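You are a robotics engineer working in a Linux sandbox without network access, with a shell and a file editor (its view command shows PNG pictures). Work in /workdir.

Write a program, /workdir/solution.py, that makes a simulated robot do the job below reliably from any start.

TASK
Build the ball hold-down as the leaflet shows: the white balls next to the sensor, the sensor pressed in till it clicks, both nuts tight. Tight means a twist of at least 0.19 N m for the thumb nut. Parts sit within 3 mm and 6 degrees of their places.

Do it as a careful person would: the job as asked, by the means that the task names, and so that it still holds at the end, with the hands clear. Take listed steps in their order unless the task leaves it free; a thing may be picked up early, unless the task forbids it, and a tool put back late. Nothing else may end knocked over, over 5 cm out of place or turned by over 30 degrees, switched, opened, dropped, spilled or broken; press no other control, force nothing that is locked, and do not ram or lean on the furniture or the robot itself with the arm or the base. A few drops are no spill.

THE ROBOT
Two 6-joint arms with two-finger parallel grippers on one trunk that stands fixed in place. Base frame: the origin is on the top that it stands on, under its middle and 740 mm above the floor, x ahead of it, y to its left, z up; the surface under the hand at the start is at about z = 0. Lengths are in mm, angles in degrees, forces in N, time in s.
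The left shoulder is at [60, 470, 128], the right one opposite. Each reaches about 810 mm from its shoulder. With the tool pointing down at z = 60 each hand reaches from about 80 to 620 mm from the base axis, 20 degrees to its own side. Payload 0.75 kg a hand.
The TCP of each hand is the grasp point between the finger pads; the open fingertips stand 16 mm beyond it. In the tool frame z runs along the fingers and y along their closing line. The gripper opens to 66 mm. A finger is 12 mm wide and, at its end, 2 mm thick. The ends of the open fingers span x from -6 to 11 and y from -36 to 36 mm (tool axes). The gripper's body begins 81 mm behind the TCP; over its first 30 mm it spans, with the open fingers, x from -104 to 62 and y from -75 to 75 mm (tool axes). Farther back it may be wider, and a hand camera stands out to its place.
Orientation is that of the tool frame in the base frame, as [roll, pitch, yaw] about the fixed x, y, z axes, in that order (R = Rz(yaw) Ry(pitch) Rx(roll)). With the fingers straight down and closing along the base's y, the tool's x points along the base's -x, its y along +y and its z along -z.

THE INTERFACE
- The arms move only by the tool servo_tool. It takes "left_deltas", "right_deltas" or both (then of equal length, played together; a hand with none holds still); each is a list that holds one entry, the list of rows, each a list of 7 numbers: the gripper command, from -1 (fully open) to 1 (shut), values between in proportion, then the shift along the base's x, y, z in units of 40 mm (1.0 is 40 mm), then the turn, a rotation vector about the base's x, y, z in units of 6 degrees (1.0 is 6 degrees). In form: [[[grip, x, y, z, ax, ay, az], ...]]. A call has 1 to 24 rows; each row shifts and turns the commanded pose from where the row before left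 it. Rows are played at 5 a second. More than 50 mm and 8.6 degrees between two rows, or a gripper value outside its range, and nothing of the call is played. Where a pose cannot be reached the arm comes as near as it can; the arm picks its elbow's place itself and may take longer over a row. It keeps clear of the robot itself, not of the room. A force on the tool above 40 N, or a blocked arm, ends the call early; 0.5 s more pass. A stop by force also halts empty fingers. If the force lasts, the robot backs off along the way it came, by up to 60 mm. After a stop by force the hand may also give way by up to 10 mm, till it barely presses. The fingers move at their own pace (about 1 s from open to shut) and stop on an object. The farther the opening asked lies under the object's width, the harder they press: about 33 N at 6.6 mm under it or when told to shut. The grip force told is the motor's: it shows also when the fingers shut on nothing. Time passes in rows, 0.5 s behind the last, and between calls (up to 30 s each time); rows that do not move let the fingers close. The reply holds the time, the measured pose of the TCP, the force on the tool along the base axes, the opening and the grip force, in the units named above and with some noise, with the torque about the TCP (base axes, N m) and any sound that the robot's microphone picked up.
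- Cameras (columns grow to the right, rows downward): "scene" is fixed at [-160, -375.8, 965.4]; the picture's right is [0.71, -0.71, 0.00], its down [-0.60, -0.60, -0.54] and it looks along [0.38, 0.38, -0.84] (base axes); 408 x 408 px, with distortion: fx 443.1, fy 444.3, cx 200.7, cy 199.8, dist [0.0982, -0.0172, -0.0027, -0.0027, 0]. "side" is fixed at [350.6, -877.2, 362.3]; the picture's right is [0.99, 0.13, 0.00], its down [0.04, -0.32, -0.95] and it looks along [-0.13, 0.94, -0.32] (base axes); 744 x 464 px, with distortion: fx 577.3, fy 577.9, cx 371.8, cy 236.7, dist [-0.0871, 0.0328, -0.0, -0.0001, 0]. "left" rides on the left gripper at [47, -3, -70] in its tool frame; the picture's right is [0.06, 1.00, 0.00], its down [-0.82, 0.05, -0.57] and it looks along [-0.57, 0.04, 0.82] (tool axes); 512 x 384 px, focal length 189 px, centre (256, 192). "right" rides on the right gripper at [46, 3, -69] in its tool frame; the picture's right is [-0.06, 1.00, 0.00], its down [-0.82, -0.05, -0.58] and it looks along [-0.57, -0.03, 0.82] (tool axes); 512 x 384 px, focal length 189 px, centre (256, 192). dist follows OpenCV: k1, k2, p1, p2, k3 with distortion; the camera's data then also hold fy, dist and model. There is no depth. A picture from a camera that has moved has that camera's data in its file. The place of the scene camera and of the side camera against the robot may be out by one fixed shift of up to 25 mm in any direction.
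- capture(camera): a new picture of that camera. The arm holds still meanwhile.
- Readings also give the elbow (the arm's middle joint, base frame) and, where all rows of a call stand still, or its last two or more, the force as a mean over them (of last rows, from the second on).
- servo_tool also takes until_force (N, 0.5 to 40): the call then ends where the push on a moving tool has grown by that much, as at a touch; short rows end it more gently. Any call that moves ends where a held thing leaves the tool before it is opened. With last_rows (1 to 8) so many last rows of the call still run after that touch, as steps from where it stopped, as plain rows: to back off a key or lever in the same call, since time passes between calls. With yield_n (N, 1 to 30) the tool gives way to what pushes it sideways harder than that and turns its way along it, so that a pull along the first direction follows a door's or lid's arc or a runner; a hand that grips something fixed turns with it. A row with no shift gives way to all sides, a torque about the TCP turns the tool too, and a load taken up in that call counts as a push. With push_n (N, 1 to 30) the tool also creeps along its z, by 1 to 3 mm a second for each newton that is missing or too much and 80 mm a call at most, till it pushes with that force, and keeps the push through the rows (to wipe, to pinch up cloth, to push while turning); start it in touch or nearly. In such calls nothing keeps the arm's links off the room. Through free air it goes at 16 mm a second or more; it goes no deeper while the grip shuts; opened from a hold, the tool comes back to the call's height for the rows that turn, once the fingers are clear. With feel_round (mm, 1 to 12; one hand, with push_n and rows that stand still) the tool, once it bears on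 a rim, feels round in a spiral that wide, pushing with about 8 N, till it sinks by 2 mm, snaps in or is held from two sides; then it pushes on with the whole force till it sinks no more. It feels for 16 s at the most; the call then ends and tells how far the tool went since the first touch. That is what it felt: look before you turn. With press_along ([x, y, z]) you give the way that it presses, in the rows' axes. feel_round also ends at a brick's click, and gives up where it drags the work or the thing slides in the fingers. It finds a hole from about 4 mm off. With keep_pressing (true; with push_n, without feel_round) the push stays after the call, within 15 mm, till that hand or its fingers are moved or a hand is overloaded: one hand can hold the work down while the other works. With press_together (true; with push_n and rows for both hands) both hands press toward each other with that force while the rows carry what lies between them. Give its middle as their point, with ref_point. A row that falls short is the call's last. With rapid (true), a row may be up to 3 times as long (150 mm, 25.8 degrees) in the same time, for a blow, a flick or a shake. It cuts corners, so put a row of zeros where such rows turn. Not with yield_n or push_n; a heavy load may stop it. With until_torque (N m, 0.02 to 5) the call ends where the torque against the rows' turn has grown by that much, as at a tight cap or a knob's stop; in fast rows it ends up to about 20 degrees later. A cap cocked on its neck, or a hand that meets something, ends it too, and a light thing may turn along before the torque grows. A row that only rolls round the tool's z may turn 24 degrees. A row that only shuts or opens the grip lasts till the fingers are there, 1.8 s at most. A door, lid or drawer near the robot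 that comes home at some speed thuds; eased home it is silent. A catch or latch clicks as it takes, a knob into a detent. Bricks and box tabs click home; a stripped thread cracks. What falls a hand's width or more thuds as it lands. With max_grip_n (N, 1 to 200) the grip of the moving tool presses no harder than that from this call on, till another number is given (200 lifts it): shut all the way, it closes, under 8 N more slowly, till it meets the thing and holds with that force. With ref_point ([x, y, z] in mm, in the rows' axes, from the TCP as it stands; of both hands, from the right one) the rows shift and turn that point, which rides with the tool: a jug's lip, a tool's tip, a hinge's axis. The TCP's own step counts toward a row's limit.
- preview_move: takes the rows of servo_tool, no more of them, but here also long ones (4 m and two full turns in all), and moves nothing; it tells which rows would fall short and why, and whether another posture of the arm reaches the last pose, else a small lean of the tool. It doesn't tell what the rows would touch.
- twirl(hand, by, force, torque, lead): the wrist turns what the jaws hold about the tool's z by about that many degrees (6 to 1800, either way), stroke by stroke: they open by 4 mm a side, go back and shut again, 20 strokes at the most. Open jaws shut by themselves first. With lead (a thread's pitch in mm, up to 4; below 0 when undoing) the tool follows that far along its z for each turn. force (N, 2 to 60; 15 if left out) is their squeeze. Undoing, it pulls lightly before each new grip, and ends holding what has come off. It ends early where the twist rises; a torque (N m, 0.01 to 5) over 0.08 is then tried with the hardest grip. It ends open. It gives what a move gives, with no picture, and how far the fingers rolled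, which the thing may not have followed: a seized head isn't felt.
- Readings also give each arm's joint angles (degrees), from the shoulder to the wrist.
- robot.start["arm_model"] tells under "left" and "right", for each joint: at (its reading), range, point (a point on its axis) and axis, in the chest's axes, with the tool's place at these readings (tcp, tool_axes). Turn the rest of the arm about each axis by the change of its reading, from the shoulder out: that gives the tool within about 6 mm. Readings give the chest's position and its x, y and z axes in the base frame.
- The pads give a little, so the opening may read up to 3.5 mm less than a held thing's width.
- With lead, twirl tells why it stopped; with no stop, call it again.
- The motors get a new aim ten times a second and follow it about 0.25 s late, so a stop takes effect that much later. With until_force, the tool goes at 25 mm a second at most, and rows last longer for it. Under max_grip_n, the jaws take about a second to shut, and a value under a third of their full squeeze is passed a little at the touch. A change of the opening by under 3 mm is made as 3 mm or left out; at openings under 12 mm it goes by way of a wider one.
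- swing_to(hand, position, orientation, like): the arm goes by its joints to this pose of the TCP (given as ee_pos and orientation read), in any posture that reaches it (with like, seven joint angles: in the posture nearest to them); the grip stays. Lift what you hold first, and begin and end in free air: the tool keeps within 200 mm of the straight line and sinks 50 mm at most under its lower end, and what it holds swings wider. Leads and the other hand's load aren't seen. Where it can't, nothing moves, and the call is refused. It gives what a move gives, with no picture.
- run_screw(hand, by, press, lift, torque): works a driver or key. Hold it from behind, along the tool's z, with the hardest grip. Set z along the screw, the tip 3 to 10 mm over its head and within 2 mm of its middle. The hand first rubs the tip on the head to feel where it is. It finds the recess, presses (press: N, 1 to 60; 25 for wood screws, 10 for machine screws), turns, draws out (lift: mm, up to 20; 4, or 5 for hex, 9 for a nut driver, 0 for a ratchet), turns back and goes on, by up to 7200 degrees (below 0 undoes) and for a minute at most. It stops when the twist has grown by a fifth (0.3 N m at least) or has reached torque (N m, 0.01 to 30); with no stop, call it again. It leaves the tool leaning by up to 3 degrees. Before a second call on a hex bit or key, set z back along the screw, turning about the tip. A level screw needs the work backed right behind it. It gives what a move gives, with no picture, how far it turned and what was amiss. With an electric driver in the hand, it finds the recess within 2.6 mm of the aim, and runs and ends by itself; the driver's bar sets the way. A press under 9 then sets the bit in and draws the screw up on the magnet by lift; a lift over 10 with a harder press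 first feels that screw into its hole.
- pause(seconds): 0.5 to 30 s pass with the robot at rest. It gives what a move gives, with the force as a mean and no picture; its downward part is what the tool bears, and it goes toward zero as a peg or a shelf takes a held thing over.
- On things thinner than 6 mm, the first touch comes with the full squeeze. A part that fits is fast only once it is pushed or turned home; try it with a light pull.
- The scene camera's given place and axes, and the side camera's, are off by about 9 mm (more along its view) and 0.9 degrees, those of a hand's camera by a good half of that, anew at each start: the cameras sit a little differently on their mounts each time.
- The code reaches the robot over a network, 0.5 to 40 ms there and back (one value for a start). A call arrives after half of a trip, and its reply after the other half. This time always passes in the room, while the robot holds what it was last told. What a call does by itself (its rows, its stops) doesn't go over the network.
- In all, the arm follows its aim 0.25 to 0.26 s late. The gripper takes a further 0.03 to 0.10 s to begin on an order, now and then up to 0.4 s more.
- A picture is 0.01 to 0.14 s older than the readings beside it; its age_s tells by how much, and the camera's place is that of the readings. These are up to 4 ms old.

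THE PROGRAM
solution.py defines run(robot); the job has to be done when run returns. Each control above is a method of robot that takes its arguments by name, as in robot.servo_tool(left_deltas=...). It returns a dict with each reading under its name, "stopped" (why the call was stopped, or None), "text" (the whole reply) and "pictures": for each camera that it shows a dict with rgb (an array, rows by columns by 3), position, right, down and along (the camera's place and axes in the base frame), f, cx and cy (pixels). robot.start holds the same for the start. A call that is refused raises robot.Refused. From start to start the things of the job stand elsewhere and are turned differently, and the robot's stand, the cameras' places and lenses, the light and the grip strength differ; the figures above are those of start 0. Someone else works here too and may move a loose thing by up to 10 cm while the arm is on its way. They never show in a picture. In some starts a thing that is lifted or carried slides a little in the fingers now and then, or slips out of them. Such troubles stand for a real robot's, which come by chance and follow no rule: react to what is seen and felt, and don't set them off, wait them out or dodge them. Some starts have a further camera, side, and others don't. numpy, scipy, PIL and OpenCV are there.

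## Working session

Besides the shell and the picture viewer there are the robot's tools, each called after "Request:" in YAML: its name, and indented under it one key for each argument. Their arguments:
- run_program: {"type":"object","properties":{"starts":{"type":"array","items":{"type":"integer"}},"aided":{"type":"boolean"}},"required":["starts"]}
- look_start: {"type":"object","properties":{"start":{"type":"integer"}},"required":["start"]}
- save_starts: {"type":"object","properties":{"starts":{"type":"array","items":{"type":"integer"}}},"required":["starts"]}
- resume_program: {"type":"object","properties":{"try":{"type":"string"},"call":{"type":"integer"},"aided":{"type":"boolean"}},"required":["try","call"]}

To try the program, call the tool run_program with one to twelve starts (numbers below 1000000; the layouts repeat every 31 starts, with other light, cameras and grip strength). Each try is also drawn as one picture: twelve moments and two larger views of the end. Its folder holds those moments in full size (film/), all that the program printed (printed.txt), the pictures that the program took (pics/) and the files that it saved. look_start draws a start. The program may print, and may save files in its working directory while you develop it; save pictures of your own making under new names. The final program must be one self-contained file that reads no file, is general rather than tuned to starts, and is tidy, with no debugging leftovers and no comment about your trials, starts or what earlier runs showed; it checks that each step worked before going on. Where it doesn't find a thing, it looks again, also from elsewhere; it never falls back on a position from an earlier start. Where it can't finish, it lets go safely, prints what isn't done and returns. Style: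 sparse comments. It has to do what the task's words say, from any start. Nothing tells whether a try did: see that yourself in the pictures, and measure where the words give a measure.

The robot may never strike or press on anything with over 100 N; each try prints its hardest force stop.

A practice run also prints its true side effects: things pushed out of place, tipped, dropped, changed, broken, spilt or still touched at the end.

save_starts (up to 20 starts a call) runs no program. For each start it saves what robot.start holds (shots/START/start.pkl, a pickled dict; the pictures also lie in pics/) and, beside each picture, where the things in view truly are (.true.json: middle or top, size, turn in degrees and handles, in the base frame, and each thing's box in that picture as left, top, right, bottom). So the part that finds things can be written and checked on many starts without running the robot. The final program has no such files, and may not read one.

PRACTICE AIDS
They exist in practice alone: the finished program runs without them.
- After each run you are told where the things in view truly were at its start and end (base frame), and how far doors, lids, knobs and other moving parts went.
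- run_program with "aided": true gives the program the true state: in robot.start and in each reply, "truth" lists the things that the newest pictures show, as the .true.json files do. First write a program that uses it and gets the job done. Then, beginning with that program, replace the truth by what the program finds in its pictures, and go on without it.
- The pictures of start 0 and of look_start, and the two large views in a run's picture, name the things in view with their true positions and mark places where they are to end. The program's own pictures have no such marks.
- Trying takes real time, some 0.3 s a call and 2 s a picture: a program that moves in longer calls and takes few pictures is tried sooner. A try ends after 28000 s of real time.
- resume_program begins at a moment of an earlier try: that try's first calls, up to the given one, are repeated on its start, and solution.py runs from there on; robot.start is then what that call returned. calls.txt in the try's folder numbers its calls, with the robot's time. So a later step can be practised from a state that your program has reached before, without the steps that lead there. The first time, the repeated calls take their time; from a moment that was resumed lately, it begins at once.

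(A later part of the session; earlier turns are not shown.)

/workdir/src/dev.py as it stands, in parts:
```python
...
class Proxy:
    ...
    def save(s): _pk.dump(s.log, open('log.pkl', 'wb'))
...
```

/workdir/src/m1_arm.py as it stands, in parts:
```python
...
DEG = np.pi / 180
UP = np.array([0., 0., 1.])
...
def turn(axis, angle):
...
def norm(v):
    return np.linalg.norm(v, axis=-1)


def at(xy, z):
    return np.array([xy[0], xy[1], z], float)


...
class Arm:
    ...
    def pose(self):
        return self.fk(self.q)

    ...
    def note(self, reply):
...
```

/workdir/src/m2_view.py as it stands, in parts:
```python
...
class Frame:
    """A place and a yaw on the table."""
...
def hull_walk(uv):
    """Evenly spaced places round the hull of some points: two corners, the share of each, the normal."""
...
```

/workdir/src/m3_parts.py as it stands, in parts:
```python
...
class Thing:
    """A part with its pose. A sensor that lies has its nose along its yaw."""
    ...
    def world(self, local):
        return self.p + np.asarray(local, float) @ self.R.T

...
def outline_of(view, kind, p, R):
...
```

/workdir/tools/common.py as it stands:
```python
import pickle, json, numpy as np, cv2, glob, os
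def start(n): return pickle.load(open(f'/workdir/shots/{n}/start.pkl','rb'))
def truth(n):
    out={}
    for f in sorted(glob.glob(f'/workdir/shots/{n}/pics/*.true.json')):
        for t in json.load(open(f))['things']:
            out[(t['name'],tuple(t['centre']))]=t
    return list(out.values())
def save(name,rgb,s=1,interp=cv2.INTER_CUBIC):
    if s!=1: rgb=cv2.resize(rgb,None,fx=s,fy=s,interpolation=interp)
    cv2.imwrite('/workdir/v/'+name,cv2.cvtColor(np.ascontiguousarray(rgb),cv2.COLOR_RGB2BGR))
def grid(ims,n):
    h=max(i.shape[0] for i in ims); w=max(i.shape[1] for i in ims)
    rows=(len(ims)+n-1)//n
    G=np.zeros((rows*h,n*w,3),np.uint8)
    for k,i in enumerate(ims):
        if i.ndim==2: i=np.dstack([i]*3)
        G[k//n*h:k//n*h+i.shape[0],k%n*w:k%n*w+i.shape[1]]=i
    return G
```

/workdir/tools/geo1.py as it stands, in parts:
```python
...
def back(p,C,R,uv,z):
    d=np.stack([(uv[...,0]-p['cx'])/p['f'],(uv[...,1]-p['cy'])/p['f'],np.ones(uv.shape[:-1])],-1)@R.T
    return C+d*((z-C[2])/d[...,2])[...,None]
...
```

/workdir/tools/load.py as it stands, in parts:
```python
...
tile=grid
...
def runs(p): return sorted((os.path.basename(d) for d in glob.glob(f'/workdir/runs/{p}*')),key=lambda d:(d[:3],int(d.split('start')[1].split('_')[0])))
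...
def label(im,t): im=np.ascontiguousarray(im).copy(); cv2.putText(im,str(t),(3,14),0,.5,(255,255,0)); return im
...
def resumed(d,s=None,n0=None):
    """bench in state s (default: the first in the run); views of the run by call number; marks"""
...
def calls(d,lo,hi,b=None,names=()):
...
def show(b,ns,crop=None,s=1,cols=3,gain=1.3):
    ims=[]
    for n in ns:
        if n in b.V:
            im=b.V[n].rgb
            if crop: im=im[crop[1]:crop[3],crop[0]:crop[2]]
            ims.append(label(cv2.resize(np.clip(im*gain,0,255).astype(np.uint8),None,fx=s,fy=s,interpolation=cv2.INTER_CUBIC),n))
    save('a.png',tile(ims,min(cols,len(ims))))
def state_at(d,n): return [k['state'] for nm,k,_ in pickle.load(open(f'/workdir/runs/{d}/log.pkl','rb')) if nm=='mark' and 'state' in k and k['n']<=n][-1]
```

```bash
cd /workdir/tools; cat > t1.py <<'E'
from load import *
d='036_start15'
b=resumed(d)
calls(d,250,285,b,('sensor',))
show(b,[n for n in range(250,300) if n in b.V][:8],s=.8,cols=4)
E
python t1.py | cut -c1-200; grep -E "relay|down s" ../runs/036_start15/log.txt
```

```text
250 r 4 tips [226.2 -36.6  55.4] tilt 0 F [0.7, 0.0, 0.5] w 23.2  
251 capture right
      tag=plate x=[-0.67 -0.89 -2.06 -0.01 -0.    0.  ] support=0.72 matched=[153.   0.  25.  44.  31.   7.  77. 112.] seen=[223   0  37  86  46   9  96 123]
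252 r 3 tips [227.2 -37.1  38.1] tilt 0 F [0.8, 0.9, 1.0] w 23.2  
253 r 2 tips [228.3 -38.1  37.9] tilt 0 F [-0.4, 1.1, 0.1] w 23.2  
254 r 4 tips [228.  -37.8  34.9] tilt 0 F [-0.6, -0.2, 6.6] w 23.2  
255 r 1 tips [228.9 -37.2  35. ] tilt 0 F [-0.1, -0.7, 6.6] w 29.2  
256 r 5 tips [229.  -36.   86.6] tilt 1 F [0.7, -0.1, -1.1] w 29.2  
257 capture right
      tag=plate x=[ 0.38 -0.23 -1.52 -0.01  0.   -0.  ] support=0.74 matched=[235.   0.  21.  36.  48.  13.  53.  60.] seen=[262   0  39  70  68  24  77  94]
      tag=sits kind=white middle=2.03 bright=2.09
      tag=state kind=the white balls
258 r 14 tips [ 374.  -392.5   59.5] tilt 46 F [1.2, -0.4, -0.7] w 66.0  
259 capture right
      tag=close kind=sensor upright=False p=[ 375.47 -394.96   10.94] was=[ 377.94 -397.6    13.  ] support=0.98
      tag=level kind=sensor doubts=[0.41 2.41] count=1
260 r 24 tips [ 330.1 -430.4   87.4] tilt 29 F [2.4, 0.5, 0.1] w 66.0   ([376.0, -388.0, 13.0], 90)
261 r 15 tips [ 377.9 -400.9   57.2] tilt 46 F [-0.3, -0.2, 0.9] w 66.0   ([376.0, -388.0, 13.0], 90)
262 capture right
      tag=close kind=sensor upright=False p=[ 377.46 -394.64   11.58] was=[ 377.19 -396.87   13.  ] support=0.55
      tag=level kind=sensor doubts=[0.28 2.28] count=1
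263 r 3 tips [ 377.5 -394.9   33.6] tilt 46 F [0.4, -0.5, 1.2] w 39.0   ([376.0, -388.0, 13.0], 90)
264 r 3 tips [ 378.7 -396.3    9.9] tilt 46 F [0.4, 0.8, 1.3] w 39.0   ([376.0, -388.0, 13.0], 90)
265 r 1 tips [ 378.8 -396.7    9.8] tilt 46 F [1.1, 0.3, 0.5] w 24.2   ([377.0, -388.0, 13.0], 90)
266 r 4 tips [ 380.2 -394.5   59.2] tilt 46 F [-0.3, -0.4, -1.8] w 24.2   ([378.0, -385.0, 62.0], 91)
267 r 20 tips [ 437.9 -389.4   75.6] tilt 44 F [-0.9, -0.4, -0.2] w 24.2   ([443.0, -389.0, 90.0], 179)
268 r 4 tips [ 436.1 -391.8   33.7] tilt 45 F [0.1, 0.8, 4.1] w 16.5   ([441.0, -390.0, 19.0], 179)
269 r 5 tips [ 435.9 -391.2   33. ] tilt 45 F [-2.5, -0.9, 19.5] w 16.2   ([441.0, -390.0, 19.0], 180)
270 r 1 tips [ 437.6 -390.8   19.8] tilt 45 F [0.3, 0.1, 0.4] w 39.2   ([441.0, -390.0, 19.0], 180)
271 r 4 tips [ 437.9 -390.9   72.5] tilt 44 F [0.3, 0.5, -1.3] w 39.2   ([441.0, -390.0, 19.0], 180)
272 r 9 tips [ 438.2 -391.4   70.9] tilt 1 F [2.7, 0.3, 0.2] w 66.0   ([441.0, -390.0, 19.0], 180)
273 capture right
      tag=close kind=sensor upright=True p=[ 432.17 -391.83   38.63] was=[ 440. -390.   28.] support=0.32
      tag=trouble text=the sensor is not where it was seen
274 r 2 tips [ 439.4 -391.6   83.9] tilt 0 F [0.5, 0.4, -0.3] w 66.0   ([441.0, -390.0, 19.0], 180)
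275 r 1 tips [ 439.6 -391.6   84.1] tilt 0 F [1.2, 0.9, -1.6] w 66.0   ([441.0, -390.0, 19.0], 180)
276 r 4 tips [ 445.3 -383.3  150.7] tilt 5 F [0.6, 0.5, -2.3] w 66.0   ([441.0, -390.0, 19.0], 180)
277 capture right
278 r 16 tips [277.9   5.1 158.2] tilt 5 F [-0.9, -2.1, -0.2] w 66.0   ([441.0, -390.0, 19.0], 180)
279 capture right
      tag=plate x=[-1.65  1.19 -2.07 -0.01 -0.   -0.  ] support=0.51 matched=[111.   5.  31.   0.  60.  33.  35.   0.] seen=[197  71  44  20  60  49  53  48]
      tag=plate x=[-1.05 -2.26 -2.07 -0.01 -0.   -0.01] support=0.51 matched=[111.   5.  31.   0.  60.  33.  35.   0.] seen=[197  71  44  20  60  49  53  48]
      tag=plate x=[12.31  2.1  -2.07 -0.01 -0.   -0.  ] support=0.51 matched=[111.   5.  31.   0.  60.  33.  35.   0.] seen=[197  71  44  20  60  49  53  48]
      tag=plate x=[12.91 -1.28 -2.07 -0.01 -0.   -0.01] support=0.51 matched=[111.   5.  31.   0.  60.  33.  35.   0.] seen=[197  71  44  20  60  49  53  48]
      tag=plate x=[ 5.01  1.69 -0.57  0.    0.   -0.  ] support=0.24 matched=[121.   0.   2.   1.   5.   5.   1.   2.] seen=[198  64  46  30  64  52  56  50]
      tag=plate x=[ 1.23 -1.92 -0.64  0.    0.   -0.01] support=0.25 matched=[122.   2.   4.   0.   4.   1.   3.   2.] seen=[197  62  46  32  65  52  56  50]
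      tag=plate x=[-13.51   0.52  -1.57  -0.01   0.    -0.  ] support=0.81 matched=[184.  24.  33.  20.  53.  35.  60.  41.] seen=[195  42  49  44  55  56  60  53]
      tag=plate x=[-12.92  -2.73  -1.57  -0.01   0.    -0.01] support=0.81 matched=[184.  24.  33.  20.  53.  35.  60.  41.] seen=[195  42  49  44  55  56  60  53]
      tag=plate x=[ 0.46  1.43 -1.56 -0.01  0.   -0.  ] support=0.81 matched=[184.  24.  33.  20.  52.  35.  60.  41.] seen=[195  42  49  44  54  56  60  53]
      tag=plate x=[ 1.05 -1.75 -1.56 -0.01  0.   -0.01] support=0.81 matched=[184.  24.  33.  20.  52.  35.  60.  41.] seen=[195  42  49  44  54  56  60  53]
      tag=plate x=[14.43  2.34 -1.56 -0.01  0.   -0.  ] support=0.81 matched=[184.  24.  33.  20.  52.  36.  60.  41.] seen=[195  42  49  44  54  56  60  53]
      tag=plate x=[15.01 -0.78 -1.56 -0.01  0.   -0.01] support=0.81 matched=[184.  24.  33.  20.  52.  35.  60.  41.] seen=[195  42  49  44  54  56  60  53]
      tag=plate x=[-2.99  1.16 -0.86 -0.   -0.   -0.  ] support=0.27 matched=[118.   3.   7.   4.   2.   3.   4.   2.] seen=[198  17  53  46  35  63  66  57]
      tag=plate x=[ 3.09 -1.53 -0.76  0.   -0.   -0.  ] support=0.26 matched=[123.   7.   2.   3.   0.   2.   2.   3.] seen=[199  21  52  46  38  62  65  56]
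      tag=plate x=[-11.48   0.83  -2.41  -0.02   0.    -0.  ] support=0.59 matched=[106.   0.  37.  34.   0.   0.  55.  59.] seen=[190   0  56  49  18  69  55  59]
      tag=plate x=[-10.9   -2.15  -2.41  -0.02   0.    -0.01] support=0.59 matched=[107.   0.  37.  34.   0.   0.  55.  59.] seen=[190   0  56  49  18  69  55  59]
      tag=plate x=[ 2.49  1.74 -2.4  -0.02  0.   -0.  ] support=0.59 matched=[106.   0.  37.  34.   0.   0.  55.  59.] seen=[190   0  56  49  18  69  55  59]
      tag=plate x=[ 3.06 -1.18 -2.41 -0.02  0.   -0.01] support=0.59 matched=[106.   0.  37.  34.   0.   0.  55.  59.] seen=[190   0  56  49  18  69  55  59]
      tag=plate x=[ 0.    0.   -1.56 -0.01  0.    0.  ] support=0.78 matched=[184.  24.  33.  20.  52.  35.  60.  41.   0.] seen=[195  42  49  44  54  56  60  53  26]
      tag=sits kind=sensor off=[-0.92  6.17  0.53] support=0.15 exposure=0.55
280 r 17 tips [ 407.8 -469.6  151.3] tilt 5 F [2.3, -0.9, 0.7] w 66.0  
281 capture right
282 r 8 tips [ 401.5 -275.1  151.4] tilt 5 F [-1.6, -0.5, -0.8] w 66.0   ([441.0, -390.0, 19.0], 180)
283 capture right
284 r 10 tips [ 565.4 -471.3  151.8] tilt 5 F [-4.0, 0.3, -0.8] w 66.0   ([441.0, -390.0, 19.0], 180)
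285 capture right
  257 relay sensor right [ 377.3 -396.2   13. ] [ 440. -390.   28.] False
  259 relay sensor right [ 377.2 -396.9   13. ] [ 440. -390.   28.] False
```

View /workdir/v/a.png

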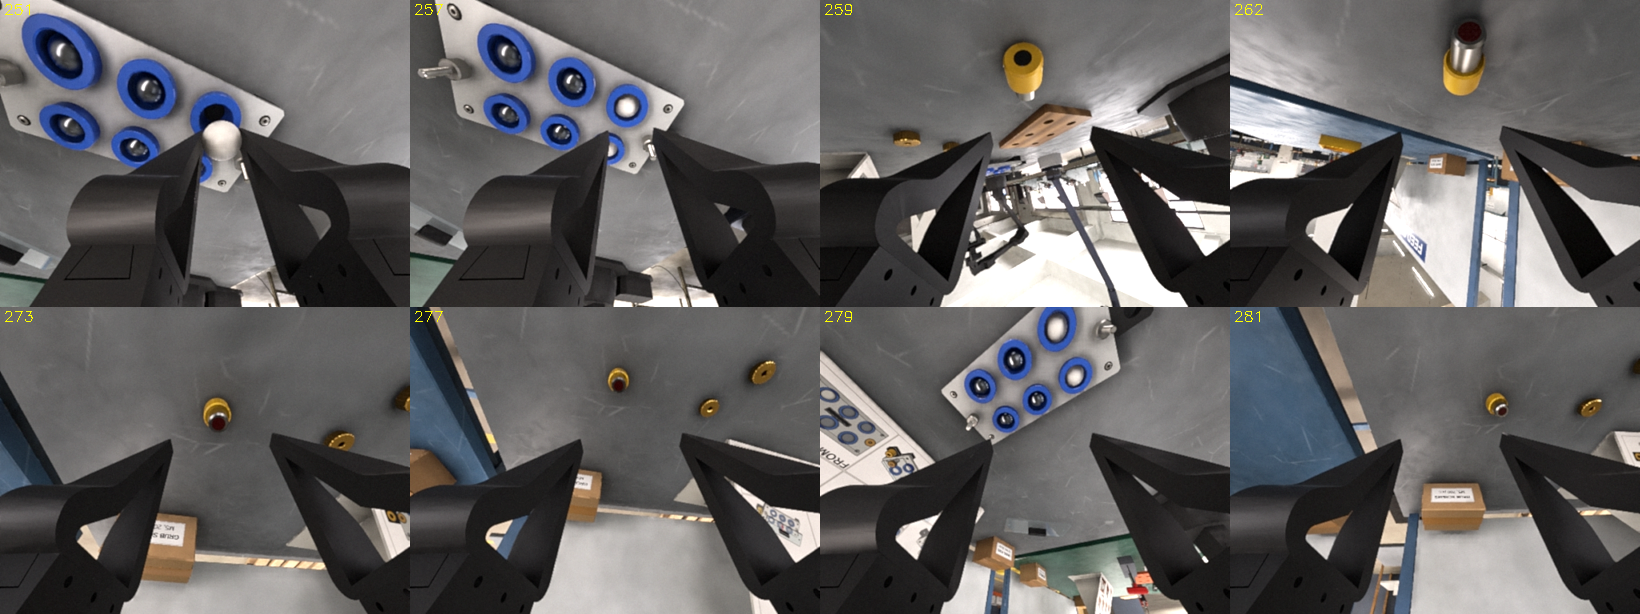

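```bash
cd /workdir/tools; cat > t1.py <<'E'
from load import *
import collections
for d,lo,hi in (('036_start4',104,112),('036_start15',112,120)):
    b=resumed(d); 
    for n in range(lo,hi+1):
        nm,k,rep=b.replies[n]; print(n,nm,rep.get('heard') or '',[(t['centre'],t['tilt']) for t in rep.get('truth') or [] if 'cup' in t['name'] and (t['centre'][2] not in (11,25) or t['tilt']>3)])
for d in runs('036'):
    b=resumed(d); why=collections.Counter(); back=[]; fwd=[]
    for n,(nm,k,rep) in b.replies.items():
        if nm!='servo_tool': continue
        h='left' if 'left_deltas' in k else 'right'; a=b.arms[h=='right']; q0=a.q.copy(); a.note(rep)
        if 'until_torque' in k:
            why['calls']+=1; why['stop']+=bool(rep['stopped']); why['twist']+=(not rep['stopped'] and a.twist>.13)
            if not rep['stopped']: fwd.append(a.twist)
        elif abs(a.width-36)<1.5 and q0[5]-a.q[5]>1 and norm((q0-a.q)[:5])<.03: back.append(a.twist)
    if back: print(d,dict(why),'back %.3f sd %.3f n %d fwd %.3f sd %.3f'%(np.mean(back),np.std(back),len(back),np.mean(fwd),np.std(fwd)),'grip',max(r[2].get('left_gripper_force',0) for r in b.replies.values()))
E
python t1.py | cut -c1-200; grep stroke ../runs/036_start6/log.txt | cut -c1-120 | head -40
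```

```text
104 servo_tool  []
105 servo_tool  []
106 servo_tool  []
107 servo_tool  [([274.0, 467.0, 63.0], 1)]
108 servo_tool thud []
109 servo_tool  []
110 servo_tool  []
111 servo_tool  []
112 servo_tool  []
112 servo_tool  []
113 servo_tool  []
114 servo_tool  []
115 servo_tool  [([173.0, 315.0, 63.0], 1)]
116 servo_tool  []
117 servo_tool  []
118 servo_tool  []
119 servo_tool  []
120 servo_tool  []
036_start1 {'calls': 59, 'stop': 4, 'twist': np.int64(0)} back -0.018 sd 0.020 n 13 fwd 0.052 sd 0.023 grip 26.6
036_start2 {'calls': 61, 'stop': 8, 'twist': np.int64(0)} back -0.019 sd 0.017 n 13 fwd 0.050 sd 0.023 grip 22.8
036_start3 {'calls': 60, 'stop': 8, 'twist': np.int64(0)} back -0.024 sd 0.019 n 16 fwd 0.056 sd 0.022 grip 33.7
036_start4 {'calls': 60, 'stop': 4, 'twist': np.int64(1)} back -0.014 sd 0.027 n 14 fwd 0.055 sd 0.031 grip 33.7
036_start5 {'calls': 62, 'stop': 10, 'twist': np.int64(1)} back -0.034 sd 0.015 n 12 fwd 0.058 sd 0.030 grip 34.0
036_start6 {'calls': 64, 'stop': 15, 'twist': np.int64(1)} back -0.013 sd 0.019 n 12 fwd 0.066 sd 0.021 grip 33.4
036_start7 {'calls': 62, 'stop': 8, 'twist': np.int64(0)} back -0.021 sd 0.014 n 13 fwd 0.056 sd 0.024 grip 23.8
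  386 stroke right -150..150 z 57.8 [-0.3  0.1 -0.7] T 0.07 24.5 [324 -2 31 y-1 t0]
  393 stroke right -150..-131 z 56.7 [ 1.4 -0.   0.3] T -0.04 24.5 [324 -2 31 y-1 t0]
  416 stroke right -150..150 z 56.0 [-1.4 -1.3 -3.1] T 0.06 24.8 [324 -3 31 y-2 t0]
  423 stroke right -150..-103 z 55.3 [ 1.5 -1.   0.5] T -0.09 24.5 [324 -3 31 y-2 t0]
  451 stroke right -150..150 z 54.9 [-0.7 -0.5 -0.6] T 0.03 24.8 [323 -4 31 y-2 t0]
  460 stroke right -150..-131 z 54.2 [-1.4 -0.5  2.3] T -0.04 24.5 [324 -4 31 y-2 t0]
  481 stroke right -150..-136 z 54.3 [ 0.2 -0.9  0.6] T -0.04 24.5 [324 -4 31 y-2 t0]
  506 stroke right -150..-84 z 54.9 [ 0.4 -1.1  0.5] T -0.05 24.8 [324 -4 31 y-2 t0]
  528 stroke right -150..-138 z 54.7 [ 1.5 -0.1  0.5] T -0.06 24.5 [324 -4 31 y-2 t0]
  547 stroke right -150..-100 z 54.2 [-0.8 -0.2 -0.3] T -0.08 24.1 [324 -5 31 y-2 t0]
  569 stroke right -150..149 z 54.1 [ 0.1 -0.5 -1.6] T 0.10 24.7 [324 -5 31 y-3 t0]
  578 stroke right -150..149 z 53.2 [-0.3  1.1  3.3] T 0.07 24.5 [324 -5 31 y-3 t0]
  585 stroke right -150..-114 z 52.2 [-0.3 -0.4  1.6] T -0.04 24.8 [324 -5 31 y-3 t0]
  612 stroke right -150..149 z 52.2 [-0.3 -0.8 -2.1] T 0.17 24.5 [323 -6 31 y-3 t0]
  642 stroke right -150..149 z 57.9 [-0.4  1.2 -3.3] T 0.07 24.5 [324 -6 31 y-3 t0]
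  653 stroke right -150..-131 z 56.8 [ 0.9 -0.4  1.4] T -0.05 24.5 [324 -6 31 y-3 t0]
  675 stroke right -150..150 z 56.9 [-0.3 -0.2 -1.5] T 0.07 24.8 [323 -6 31 y-3 t0]
  683 stroke right -150..-126 z 55.9 [ 0.6 -0.9 -0.4] T -0.01 24.5 [323 -6 31 y-3 t0]
  704 stroke right -150..149 z 55.6 [-0.9 -1.3 -2.4] T 0.07 24.7 [323 -7 31 y-3 t0]
  711 stroke right -150..-118 z 54.7 [ 0.2 -0.5  1. ] T -0.06 24.8 [323 -7 31 y-3 t0]
  730 stroke right -150..149 z 54.6 [-0.3 -0.2 -0.1] T 0.06 24.7 [323 -7 31 y-3 t0]
  739 stroke right -150..-125 z 53.7 [ 0.4 -0.6  0.5] T -0.04 24.7 [323 -7 31 y-3 t0]
  761 stroke right -150..-139 z 53.7 [ 0.5 -0.4 -1.3] T -0.07 24.5 [323 -7 31 y-3 t0]
  783 stroke right -150..149 z 53.7 [-0.1 -0.5 -1. ] T 0.08 24.5 [323 -7 31 y-3 t0]
  792 stroke right -150..150 z 52.8 [ 0.  -0.6 -0.4] T 0.06 24.7 [323 -7 31 y-3 t0]
  802 stroke right -150..-116 z 52.0 [ 0.9 -0.6  1.3] T -0.05 24.7 [323 -7 31 y-3 t0]
  825 stroke right -150..-6 z 52.0 [-0.1 -1.4 -1.3] T -0.18 24.7 [323 -7 31 y-3 t0]
```

```bash
cd /workdir/tools; cat > t1.py <<'E'
from load import *
ims=[]
for d,lo,hi in (('036_start4',108,128),('036_start15',116,136)):
    b=resumed(d); ns=[n for n in range(lo,hi) if n in b.V][:4]
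    for n in ns:
        print(n,[(t['centre'],t['tilt']) for t in b.V[n].truth or [] if 'cup' in t['name']]); ims.append(label(cv2.resize(b.V[n].rgb,None,fx=.75,fy=.75),n))
save('a.png',tile(ims,4))
E
python t1.py | cut -c1-260
```

```text
113 [([337.0, 15.0, 25.0], 0), ([405.0, -31.0, 11.0], 0), ([337.0, -39.0, 25.0], 0), ([337.0, 70.0, 25.0], 0), ([169.0, 368.0, 11.0], 0), ([374.0, 172.0, 11.0], 0)]
115 [([337.0, 15.0, 25.0], 0), ([405.0, -31.0, 11.0], 0), ([337.0, -39.0, 25.0], 0), ([337.0, 70.0, 25.0], 0), ([169.0, 368.0, 11.0], 0), ([374.0, 172.0, 11.0], 0)]
117 [([337.0, 15.0, 25.0], 0), ([405.0, -31.0, 11.0], 0), ([337.0, -39.0, 25.0], 0), ([337.0, 70.0, 25.0], 0), ([169.0, 368.0, 11.0], 0), ([374.0, 172.0, 11.0], 0)]
124 [([337.0, 15.0, 25.0], 0), ([405.0, -31.0, 11.0], 0), ([337.0, -39.0, 25.0], 0), ([337.0, 70.0, 25.0], 0), ([169.0, 368.0, 11.0], 0), ([282.0, 15.0, 51.0], 0)]
121 [([257.0, 144.0, 11.0], 0), ([284.0, 19.0, 25.0], 0), ([338.0, 23.0, 25.0], 0), ([230.0, 15.0, 25.0], 0), ([20.0, 282.0, 11.0], 0), ([234.0, -39.0, 25.0], 0)]
123 [([257.0, 144.0, 11.0], 0), ([284.0, 19.0, 25.0], 0), ([338.0, 23.0, 25.0], 0), ([230.0, 15.0, 25.0], 0), ([20.0, 282.0, 11.0], 0), ([234.0, -39.0, 25.0], 0)]
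125 [([257.0, 144.0, 11.0], 0), ([284.0, 19.0, 25.0], 0), ([338.0, 23.0, 25.0], 0), ([230.0, 15.0, 25.0], 0), ([20.0, 282.0, 11.0], 0), ([234.0, -39.0, 25.0], 0)]
132 [([288.0, -33.0, 51.0], 0), ([284.0, 19.0, 25.0], 0), ([338.0, 23.0, 25.0], 0), ([230.0, 15.0, 25.0], 0), ([20.0, 282.0, 11.0], 0), ([234.0, -39.0, 25.0], 0)]
```

View /workdir/v/a.png

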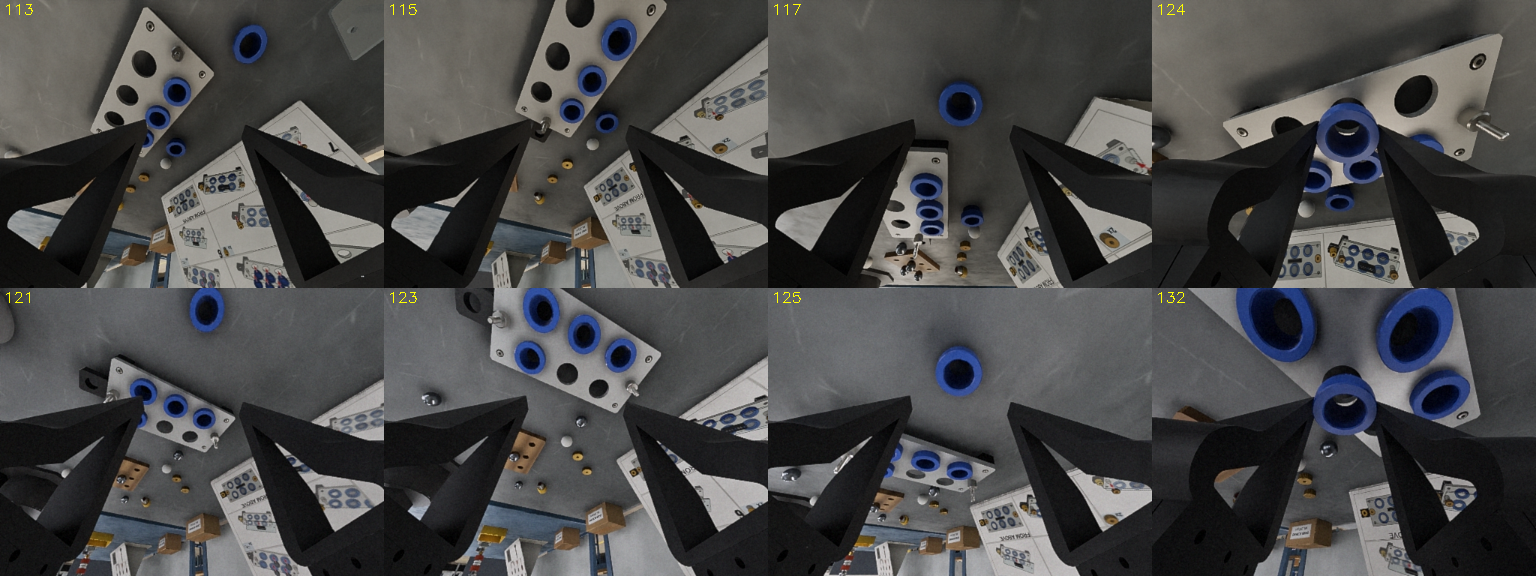

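```bash
cd /workdir; grep -l "left the tool" runs/03*/log.txt; sed -n '/^  1[2-5][0-9] /p;/^  3[4-9][0-9] /p;/^  4[0-4][0-9] /p' runs/036_start5/log.txt | cut -c1-200; echo; sed -n '/^  3[2-7][0-9] /p' runs/036_start6/log.txt | cut -c1-200; cd tools; cat > t1.py <<'E'
from load import *
ims=[]
for d,ns in (('036_start5',(127,150,372,402)),('036_start6',(100,357,368)),('036_start7',(68,))):
    b=resumed(d)
    for n in ns:
        n=min(b.V,key=lambda k:abs(k-n)); ims.append(label(cv2.resize(b.V[n].rgb,None,fx=.75,fy=.75),n))
        print(d,n,[{k:np.round(v,2) if k not in('kind','tag','text') else v for k,v in m.items() if k not in ('state','held','n','matched','seen')} for m in b.marks if m['n']==n and m['tag']!='plate'])
save('a.png',tile(ims,4))
E
python t1.py | cut -c1-400
```

```text
runs/034_start5/log.txt
runs/036_start15/log.txt
runs/036_start4/log.txt
  123 in [ -0.1  -0.1 -11.6]
  138 in [-0.1 -1.7 -2.7]
  143 in [-0.3 -1.2 -3. ]
  147 in [-0.6 -1.5 -2.9]
  151 in [ 0.8  0.1 -4.4]
  151 TROUBLE the cup does not go in left [372.7 -19.7  46.7] 38.6 None
  350 down nut [ 0.4 -0.3  4. ] [ 0.4  0.2 -2.7] [-0.6 -1.3 -6.6] [ -0.4  -1.7 -10.6]
  367 down nut [-1.7  0.4  6.4] [-1.  -0.6 -3.7] [-2.  -0.7 -4.1] [-2.5 -0.8 -4.3]
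  374 down nut [-1.   0.1  2.8] [-0.2 -1.1 -2.6] [-1.1 -1.1 -2.9] [-1.3 -1.1 -3. ]
  382 down nut [-1.7 -0.5  3.3] [-1.1 -0.4 -2.2] [-1.5 -0.4 -2.4] [-2.2 -0.6 -2.9]
  393 down nut [-1.2  0.1  3.3] [-0.1 -0.2 -2.9] [-1.6 -0.3 -3.9] [-2.  -0.4 -4.6]
  399 down nut [-0.9 -0.1  2.3] [ 0.3 -1.1 -2.4] [-1.2 -0.8 -3. ] [-1.9 -0.9 -3.9]
  410 down nut [-1.9  1.3  2.8] [ 0.1  0.1 -2.1] [-0.6  0.1 -2.7] [-1.2 -0.1 -3. ]
  410 TROUBLE the nut does not go onto the stud right [401.4  13.   79.1] 24.9 None
  436 down nut [-0.3 -0.1  3.4] [ 1.6  0.  -5.8] [  1.8   0.2 -10.2]
  439 the nuts [324 -19 31 y22 t0]
  448 stroke left -150..-82 z 56.3 [-0.6 -0.3  3.8] T -0.05 24.4 [324 -19 31 y22 t0]

  320 down nut [ 0.1 -0.1  4.2] [ 0.4 -0.6 -4.8] [  0.3  -0.4 -11.4]
  345 down nut [-0.6 -0.5  2.2] [-0.2 -0.5 -1.3] [-0.7 -0.5 -1.5] [-0.7 -0.5 -1.6]
  356 down nut [-1.5  0.1  3.5] [-0.2 -0.5 -0.9] [-0.7 -0.4 -1.1] [-1.2 -0.7 -1.5]
  365 down nut [-1.2  0.3  1.5] [ 3.2  0.2 -4.3] [ 4.7  0.4 -8.2]
  368 TROUBLE the nut is not seen in its place right [397.5  -5.3  98.6] 37.6 None
  374 the nuts [324 -2 31 y-1 t0]
036_start5 126 [{'tag': 'sits', 'kind': 'cup', 'off': array([-0.48,  0.13, -1.65]), 'support': np.float64(0.93), 'exposure': np.float64(1.0)}]
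036_start5 149 [{'tag': 'hand', 'x': array([-0.01,  0.02, -0.04, -0.  , -0.01, -0.01]), 'support': np.float64(0.83)}]
036_start5 369 [{'tag': 'hand', 'x': array([ 0.88, -0.09, -1.41, -0.  ,  0.06,  0.  ]), 'support': np.float64(0.87)}]
036_start5 401 [{'tag': 'hand', 'x': array([ 0.64,  0.03, -1.16,  0.  ,  0.07, -0.  ]), 'support': np.float64(0.78)}]Traceback (most recent call last):
    return bound(*args, **kwds)
numpy._core._exceptions._UFuncOutputCastingError: Cannot cast ufunc 'multiply' output from dtype('float64') to dtype('bool') with casting rule 'same_kind'

During handling of the above exception, another exception occurred:

Traceback (most recent call last):
  File "/workdir/tools/t1.py", line 7, in <module>
    print(d,n,[{k:np.round(v,2) if k not in('kind','tag','text') else v for k,v in m.items() if k not in ('state','held','n','matched','seen')} for m in b.marks if m['n']==n and m['tag']!='plate'])
                  ~~~~~~~~^^^^^
numpy._core._exceptions._UFuncOutputCastingError: Cannot cast ufunc 'multiply' output from dtype('float64') to dtype('bool') with casting rule 'same_kind'
```

View /workdir/v/a.png

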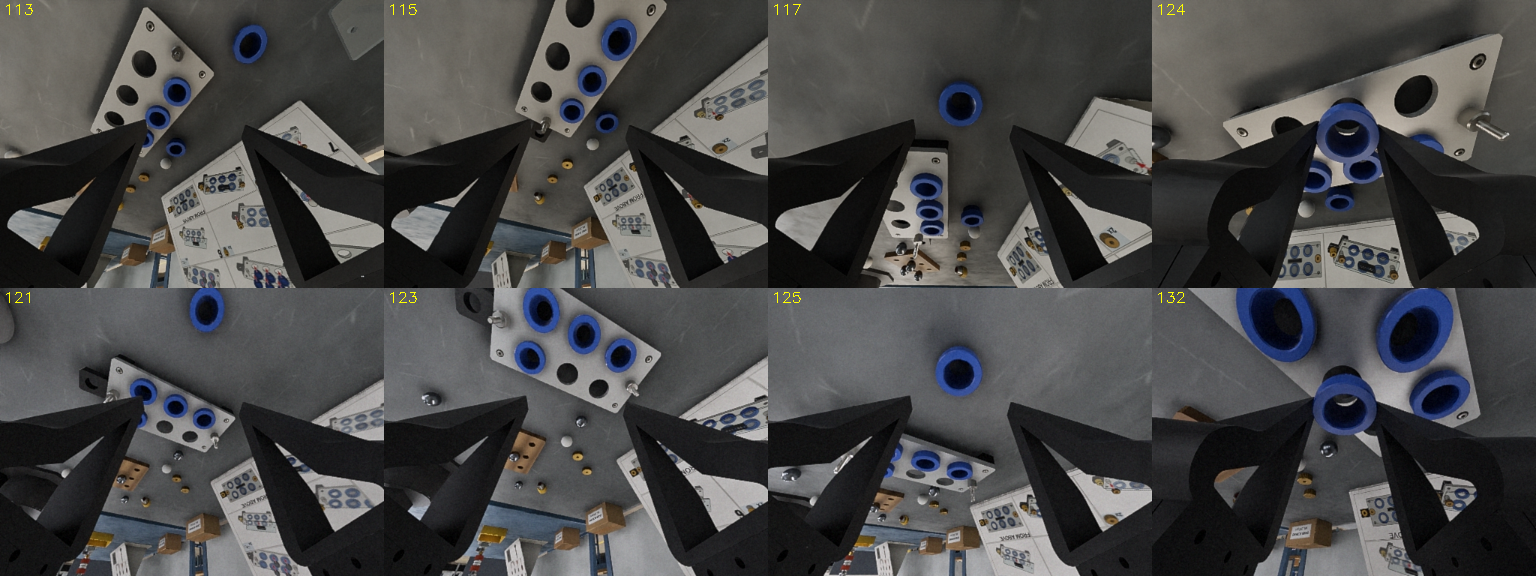

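```bash
cd /workdir/tools; cat > t1.py <<'E'
from load import *
def trace(d,lo,hi,name,target,b=None):
    b=b or resumed(d); ms={}
    for m in b.marks: ms.setdefault(m['n'],[]).append(m)
    for n in range(lo,hi+1):
        nm,k,rep=b.replies[n]
        T=rep.get('truth') or []
        if nm=='servo_tool':
            h='left' if 'left_deltas' in k else 'right'; a=b.arms[h=='right']; a.note(rep); p,R=a.pose()
            t=min([t for t in T if name in t['name']],key=lambda t:norm(np.array(t['centre'])-p),default=None)
            c=[t for t in T if 'carrier' in t['name']]
            if t and c:
                yaw=c[0]['yaw']*DEG; F=Frame(at(np.array(c[0]['centre'])-19.5*turn(2,yaw)[:,0],26),yaw); off=np.array(t['centre'])-F.world(target)
                x=R[:,0]*[1,1,0]; x/=norm(x); y=np.cross(x,UP)
                print(n,h[0],len(k[h+'_deltas'][0]),'bend %.0f tilt %.0f'%((a.q[2]-a.crank)/DEG,np.arccos(-R[2,2])/DEG),'true off (tool x,y,z) %.1f %.1f %.1f'%(off@x,off@y,off[2]),'t',t['tilt'],'in hand',np.round((np.array(t['centre'])-p)@R,1),'F',rep[h+'_wrist_force'])
        for m in ms.get(n,[]):
            if m['tag'] in('hand','plate') and m['support']>.6: print('      ',m['tag'],np.round(m['x'],2),round(m['support'],2))
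if __name__=='__main__':
    b=resumed('036_start5')
    trace('036_start5',133,151,'cup',[54,-27,0],b)
    trace('036_start5',361,393,'nut',[94,0,36.5+7],b)
E
cp t1.py trace.py; python t1.py | cut -c1-200
```

```text
133 l 18 bend 46 tilt 21 true off (tool x,y,z) -7.3 0.7 52.0 t 0 in hand [ 4.   1.6 16.7] F [-1.7, 3.5, -0.5]
134 l 3 bend 49 tilt 22 true off (tool x,y,z) -3.6 -0.7 26.0 t 1 in hand [ 4.1  1.6 16.9] F [0.8, -1.2, 0.7]
       plate [-0.98 -0.28 -1.58 -0.   -0.01 -0.  ] 0.67
       hand [-0.28  0.73 -0.21 -0.   -0.15 -0.01] 0.84
136 l 5 bend 61 tilt 39 true off (tool x,y,z) 5.0 -0.7 17.0 t 17 in hand [ 4.2  1.6 18.9] F [1.8, -2.3, -0.9]
137 l 2 bend 61 tilt 38 true off (tool x,y,z) 1.8 -0.5 19.0 t 17 in hand [ 3.9  2.  18.8] F [1.8, -2.9, -0.6]
138 l 18 bend 57 tilt 31 true off (tool x,y,z) 2.7 -0.9 10.0 t 10 in hand [ 4.6  1.8 17.7] F [-2.7, 5.4, 11.7]
139 l 4 bend 48 tilt 22 true off (tool x,y,z) 1.5 -1.5 27.0 t 1 in hand [ 4.8  1.4 17.7] F [-1.5, 2.3, 0.1]
       plate [ 0.07 -0.11 -1.35 -0.   -0.01 -0.  ] 0.66
       hand [ 0.09 -0.03 -0.28 -0.   -0.05 -0.01] 0.84
141 l 5 bend 63 tilt 41 true off (tool x,y,z) 3.1 0.0 19.0 t 20 in hand [ 4.1  1.5 18.4] F [2.6, -2.8, -0.7]
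142 l 2 bend 63 tilt 41 true off (tool x,y,z) 2.7 -0.9 18.0 t 20 in hand [ 4.2  1.  18.7] F [-0.4, -0.2, 0.1]
143 l 17 bend 59 tilt 34 true off (tool x,y,z) 2.8 -0.9 10.0 t 13 in hand [ 4.6  1.7 17.7] F [-3.7, 8.9, 14.9]
144 l 4 bend 48 tilt 22 true off (tool x,y,z) 0.5 -1.1 26.0 t 1 in hand [ 4.3  1.2 17.5] F [-2.2, 2.9, 0.1]
       plate [ 0.13 -0.11 -1.58 -0.   -0.01  0.  ] 0.68
       hand [-0.16  0.07  0.18 -0.    0.02 -0.01] 0.84
146 l 5 bend 62 tilt 40 true off (tool x,y,z) 1.5 -1.5 18.0 t 18 in hand [ 3.8  1.6 18.2] F [3.1, -3.1, -0.9]
147 l 17 bend 59 tilt 33 true off (tool x,y,z) 2.7 -0.9 10.0 t 12 in hand [ 4.3  1.8 17.5] F [-2.2, 7.9, 14.1]
148 l 4 bend 49 tilt 22 true off (tool x,y,z) 0.9 -0.2 27.0 t 1 in hand [ 4.5  1.5 17.3] F [-2.0, 3.0, -0.5]
       plate [-0.03  0.03 -1.59 -0.   -0.01 -0.  ] 0.69
       hand [-0.01  0.02 -0.04 -0.   -0.01 -0.01] 0.83
150 l 5 bend 62 tilt 40 true off (tool x,y,z) 1.5 -1.5 19.0 t 19 in hand [ 3.7  1.9 18.2] F [2.9, -2.4, -0.8]
151 l 18 bend 58 tilt 34 true off (tool x,y,z) 0.5 -1.2 8.0 t 12 in hand [ 4.3  1.1 18. ] F [-4.0, 7.6, 10.5]
361 r 2 bend 55 tilt 20 true off (tool x,y,z) 1.7 -0.9 6.5 t 0 in hand [ 7.4  0.7 10.2] F [2.0, 3.1, 0.0]
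       hand [ 0.69  0.05 -3.43  0.   -0.02 -0.  ] 0.78
363 r 2 bend 53 tilt 19 true off (tool x,y,z) 2.4 -3.6 6.5 t 1 in hand [8.2 0.6 9.8] F [-2.3, -3.4, -0.5]
364 r 2 bend 53 tilt 19 true off (tool x,y,z) 1.6 -3.1 8.5 t 1 in hand [ 7.6  0.5 10. ] F [-2.4, -3.3, -0.3]
365 r 6 bend 54 tilt 19 true off (tool x,y,z) -1.2 -3.9 -1.5 t 0 in hand [ 7.4  0.7 10.2] F [-0.2, -0.4, 6.7]
366 r 4 bend 54 tilt 20 true off (tool x,y,z) -2.0 -3.4 -1.5 t 1 in hand [ 7.6  1.3 10. ] F [-1.2, -0.8, 9.7]
367 r 3 bend 54 tilt 20 true off (tool x,y,z) -2.5 -4.2 -1.5 t 2 in hand [ 7.6  0.5 10. ] F [0.0, -0.6, 9.6]
368 r 3 bend 54 tilt 20 true off (tool x,y,z) -0.9 0.6 5.5 t 2 in hand [8.2 0.1 9.2] F [-0.6, 0.0, -1.5]
       hand [ 0.88 -0.09 -1.41 -0.    0.06  0.  ] 0.87
370 r 2 bend 57 tilt 22 true off (tool x,y,z) -0.3 -4.4 4.5 t 0 in hand [7.5 0.3 9. ] F [1.7, 3.9, -0.6]
371 r 2 bend 57 tilt 22 true off (tool x,y,z) 0.2 -3.5 3.5 t 1 in hand [8.  0.1 9.8] F [-0.7, -0.7, -1.5]
372 r 5 bend 58 tilt 23 true off (tool x,y,z) -1.2 -3.8 -1.5 t 1 in hand [7.9 0.8 9.5] F [-0.2, 0.7, 3.8]
373 r 4 bend 58 tilt 23 true off (tool x,y,z) -2.6 -4.2 -1.5 t 1 in hand [7.5 0.5 9.7] F [-0.9, -0.9, 7.6]
374 r 3 bend 58 tilt 23 true off (tool x,y,z) -2.6 -4.2 -1.5 t 1 in hand [7.7 0.5 9.6] F [-0.7, -0.4, 7.9]
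375 r 3 bend 54 tilt 20 true off (tool x,y,z) -1.9 -1.1 3.5 t 2 in hand [ 8.   0.8 10.3] F [-2.0, -3.8, -1.6]
       hand [ 0.4  -0.03 -0.62 -0.    0.01  0.  ] 0.84
377 r 2 bend 59 tilt 23 true off (tool x,y,z) 1.9 -4.5 3.5 t 0 in hand [8.  0.4 9.4] F [2.4, 4.4, -0.1]
378 r 2 bend 59 tilt 23 true off (tool x,y,z) 1.1 -4.0 3.5 t 1 in hand [7.8 0.9 9.8] F [-0.3, 0.1, -0.8]
379 r 2 bend 59 tilt 23 true off (tool x,y,z) 0.6 -4.9 4.5 t 1 in hand [ 7.7 -0.1  9.1] F [0.3, 1.3, 0.0]
380 r 5 bend 59 tilt 23 true off (tool x,y,z) -1.2 -3.9 -1.5 t 1 in hand [7.8 0.9 9.8] F [-0.1, 0.1, 6.1]
381 r 3 bend 59 tilt 23 true off (tool x,y,z) -1.2 -3.9 -1.5 t 1 in hand [8.2 0.9 9.6] F [-0.4, -1.4, 6.5]
382 r 3 bend 59 tilt 23 true off (tool x,y,z) -2.5 -4.2 -1.5 t 1 in hand [7.6 0.7 9.7] F [-0.6, -2.9, 6.7]
383 r 3 bend 53 tilt 20 true off (tool x,y,z) -3.1 0.7 4.5 t 2 in hand [8.4 0.7 9.8] F [-2.0, -2.6, -1.0]
       hand [ 0.01  0.06 -0.   -0.    0.    0.  ] 0.82
385 r 2 bend 57 tilt 23 true off (tool x,y,z) -2.6 -4.2 4.5 t 1 in hand [7.9 0.6 9.4] F [2.1, 3.8, -0.3]
386 r 2 bend 57 tilt 23 true off (tool x,y,z) -1.2 -3.8 3.5 t 1 in hand [8.4 0.5 9.7] F [-0.4, 0.5, -1.1]
387 r 2 bend 57 tilt 23 true off (tool x,y,z) -2.4 -2.0 4.5 t 1 in hand [8.4 0.9 9.4] F [-0.4, 0.4, -0.2]
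388 r 2 bend 57 tilt 22 true off (tool x,y,z) -0.7 -3.0 3.5 t 1 in hand [7.9 0.5 9.6] F [-0.4, -1.1, -1.1]
389 r 2 bend 57 tilt 22 true off (tool x,y,z) -0.7 -3.0 4.5 t 1 in hand [8.1 0.5 8.9] F [-1.0, -2.2, -1.0]
390 r 2 bend 57 tilt 23 true off (tool x,y,z) -2.1 -3.3 4.5 t 1 in hand [7.8 0.2 9.7] F [-0.8, -1.4, -1.4]
391 r 5 bend 58 tilt 23 true off (tool x,y,z) -2.9 -2.8 -1.5 t 1 in hand [8.2 1.  9.4] F [-0.9, -0.2, 4.2]
392 r 4 bend 58 tilt 24 true off (tool x,y,z) -5.2 -2.7 -1.5 t 1 in hand [7.5 1.2 9.3] F [-0.1, -1.2, 8.9]
393 r 3 bend 58 tilt 24 true off (tool x,y,z) -5.7 -3.5 -1.5 t 2 in hand [7.5 0.4 8.8] F [0.1, 2.1, 7.6]
```

```bash
cd /workdir/tools; cat > t1.py <<'E'
from load import *
b=resumed('036_start5'); ims=[]
for n in (135,140,362,369,376,431):
    n=min(b.V,key=lambda k:abs(k-n)); v=b.V[n]; st=state_at('036_start5',n); held=Thing(**st['held']); p,R=v.tool
    hm=[m for m in b.marks if m['tag']=='hand' and m['n']==n]; pm=[m for m in b.marks if m['tag']=='plate' and m['n']==n]
    print(n,[(np.round(m['x'],2),round(m['support'],2),m['matched'],m['seen']) for m in pm][:3],len(pm))
    im=cv2.resize(np.clip(v.rgb*1.3,0,255).astype(np.uint8),None,fx=1.5,fy=1.5,interpolation=cv2.INTER_CUBIC)
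    if hm:
        h=Thing(**hm[0]['held']); 
        for o in outline_of(v,h.kind,p+R@h.p,R@h.R):
            a,c,t,_=hull_walk(o)
            for q in (o[a]*(1-t)+o[c]*t)[::2]*1.5+.25: cv2.circle(im,(int(q[0]),int(q[1])),0,(255,0,0),-1)
    ims.append(label(im[:400,100:660],n))
save('a.png',tile(ims,3))
E
python t1.py | cut -c1-600
```

```text
135 [(array([-0.98, -0.28, -1.58, -0.  , -0.01, -0.  ]), np.float64(0.67), array([121.,  21.,   0.,  31.,  15.,  98.,  28.,  62.]), array([171,  43,   0,  45,  25, 104, 100,  74]))] 1
140 [(array([ 0.07, -0.11, -1.35, -0.  , -0.01, -0.  ]), np.float64(0.66), array([110.,  19.,   0.,  23.,  21.,  97.,  25.,  76.]), array([167,  45,   0,  36,  32, 101,  97,  83]))] 1
362 [(array([ 1.24,  0.31,  2.38,  0.08, -0.01, -0.  ]), np.float64(0.49), array([157.,   6.,   4.,   8.,   0.,   0.,   0.,  67.,   7.]), array([187,  44,  75,  92,   0,   0,   0,  88,  20])), (array([ 2.91,  1.19,  5.77,  0.  , -0.  ,  0.  ]), np.float64(0.23), array([80.,  9.,  0.,  2.,  0.,  0.,  0.,  0.,  0.]), array([149,  98,   0,  78,   0,   0,   0,   0,  67])), (array([-4.67, -1.07, -1.01, -0.01, -0.01, -0.03]), np.float64(0.13), array([ 6., 13.,  2.,  0.,  0., 84.,  0.,  0.,  0.]), array([233,  79,  68,  45,  89,  88,  58, 106,  59]))] 19
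369 [(array([-0.05, -0.05,  2.28,  0.08, -0.  ,  0.  ]), np.float64(0.5), array([151.,   6.,   2.,  10.,   0.,   0.,   0.,  78.,   9.]), array([186,  49,  69,  96,   0,   0,   0,  85,  22])), (array([ 1.04,  0.29,  5.76,  0.  , -0.01, -0.  ]), np.float64(0.23), array([75., 11.,  0.,  2.,  0.,  0.,  0.,  0.,  0.]), array([142, 104,   0,  70,   0,   0,   0,   0,  71])), (array([-5.11, -1.2 , -0.68, -0.02, -0.  , -0.02]), np.float64(0.13), array([ 6., 14.,  1.,  0.,  0., 84.,  0.,  0.,  0.]), array([233,  82,  73,  49,  93,  84,  51, 112,  61]))] 19
376 [(array([ 0.35, -0.2 ,  2.53,  0.08, -0.01, -0.  ]), np.float64(0.5), array([155.,   6.,   4.,  10.,   0.,   0.,   0.,  73.,   8.]), array([190,  48,  70,  97,   0,   0,   0,  84,  21])), (array([ 1.51,  1.42,  4.76,  0.01, -0.02, -0.01]), np.float64(0.22), array([77.,  6.,  0.,  5.,  0.,  0.,  0.,  0.,  0.]), array([145, 104,   0,  72,   0,   0,   0,   0,  72])), (array([-4.78, -1.39, -0.67, -0.01, -0.01, -0.02]), np.float64(0.13), array([ 6., 13.,  1.,  0.,  0., 84.,  2.,  0.,  0.]), array([234,  81,  77,  47,  95,  84,  50, 112,  60]))] 19
433 [(array([ 0.01, -0.24, -2.09,  0.  , -0.01,  0.  ]), np.float64(0.5), array([101.,  14.,   0.,  62.,   0.,  38.,  11.,  19.,  37.]), array([133,  56,  51,  82,   0,  95,  56,  51,  37])), (array([ 3.11,  3.35, -0.19, -0.02, -0.01,  0.01]), np.float64(0.21), array([48.,  3.,  0.,  0.,  0., 14.,  0., 36.,  0.]), array([127,  92,   0,  48,   0,  56,   0,  98,  66])), (array([-5.11, -4.38, -1.48, -0.02, -0.  ,  0.04]), np.float64(0.08), array([19.,  4., 14.,  1.,  0.,  0.,  0.,  2.,  0.]), array([ 84,  76,  55, 114,   0,  66,  33,  43,  43]))] 19
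```

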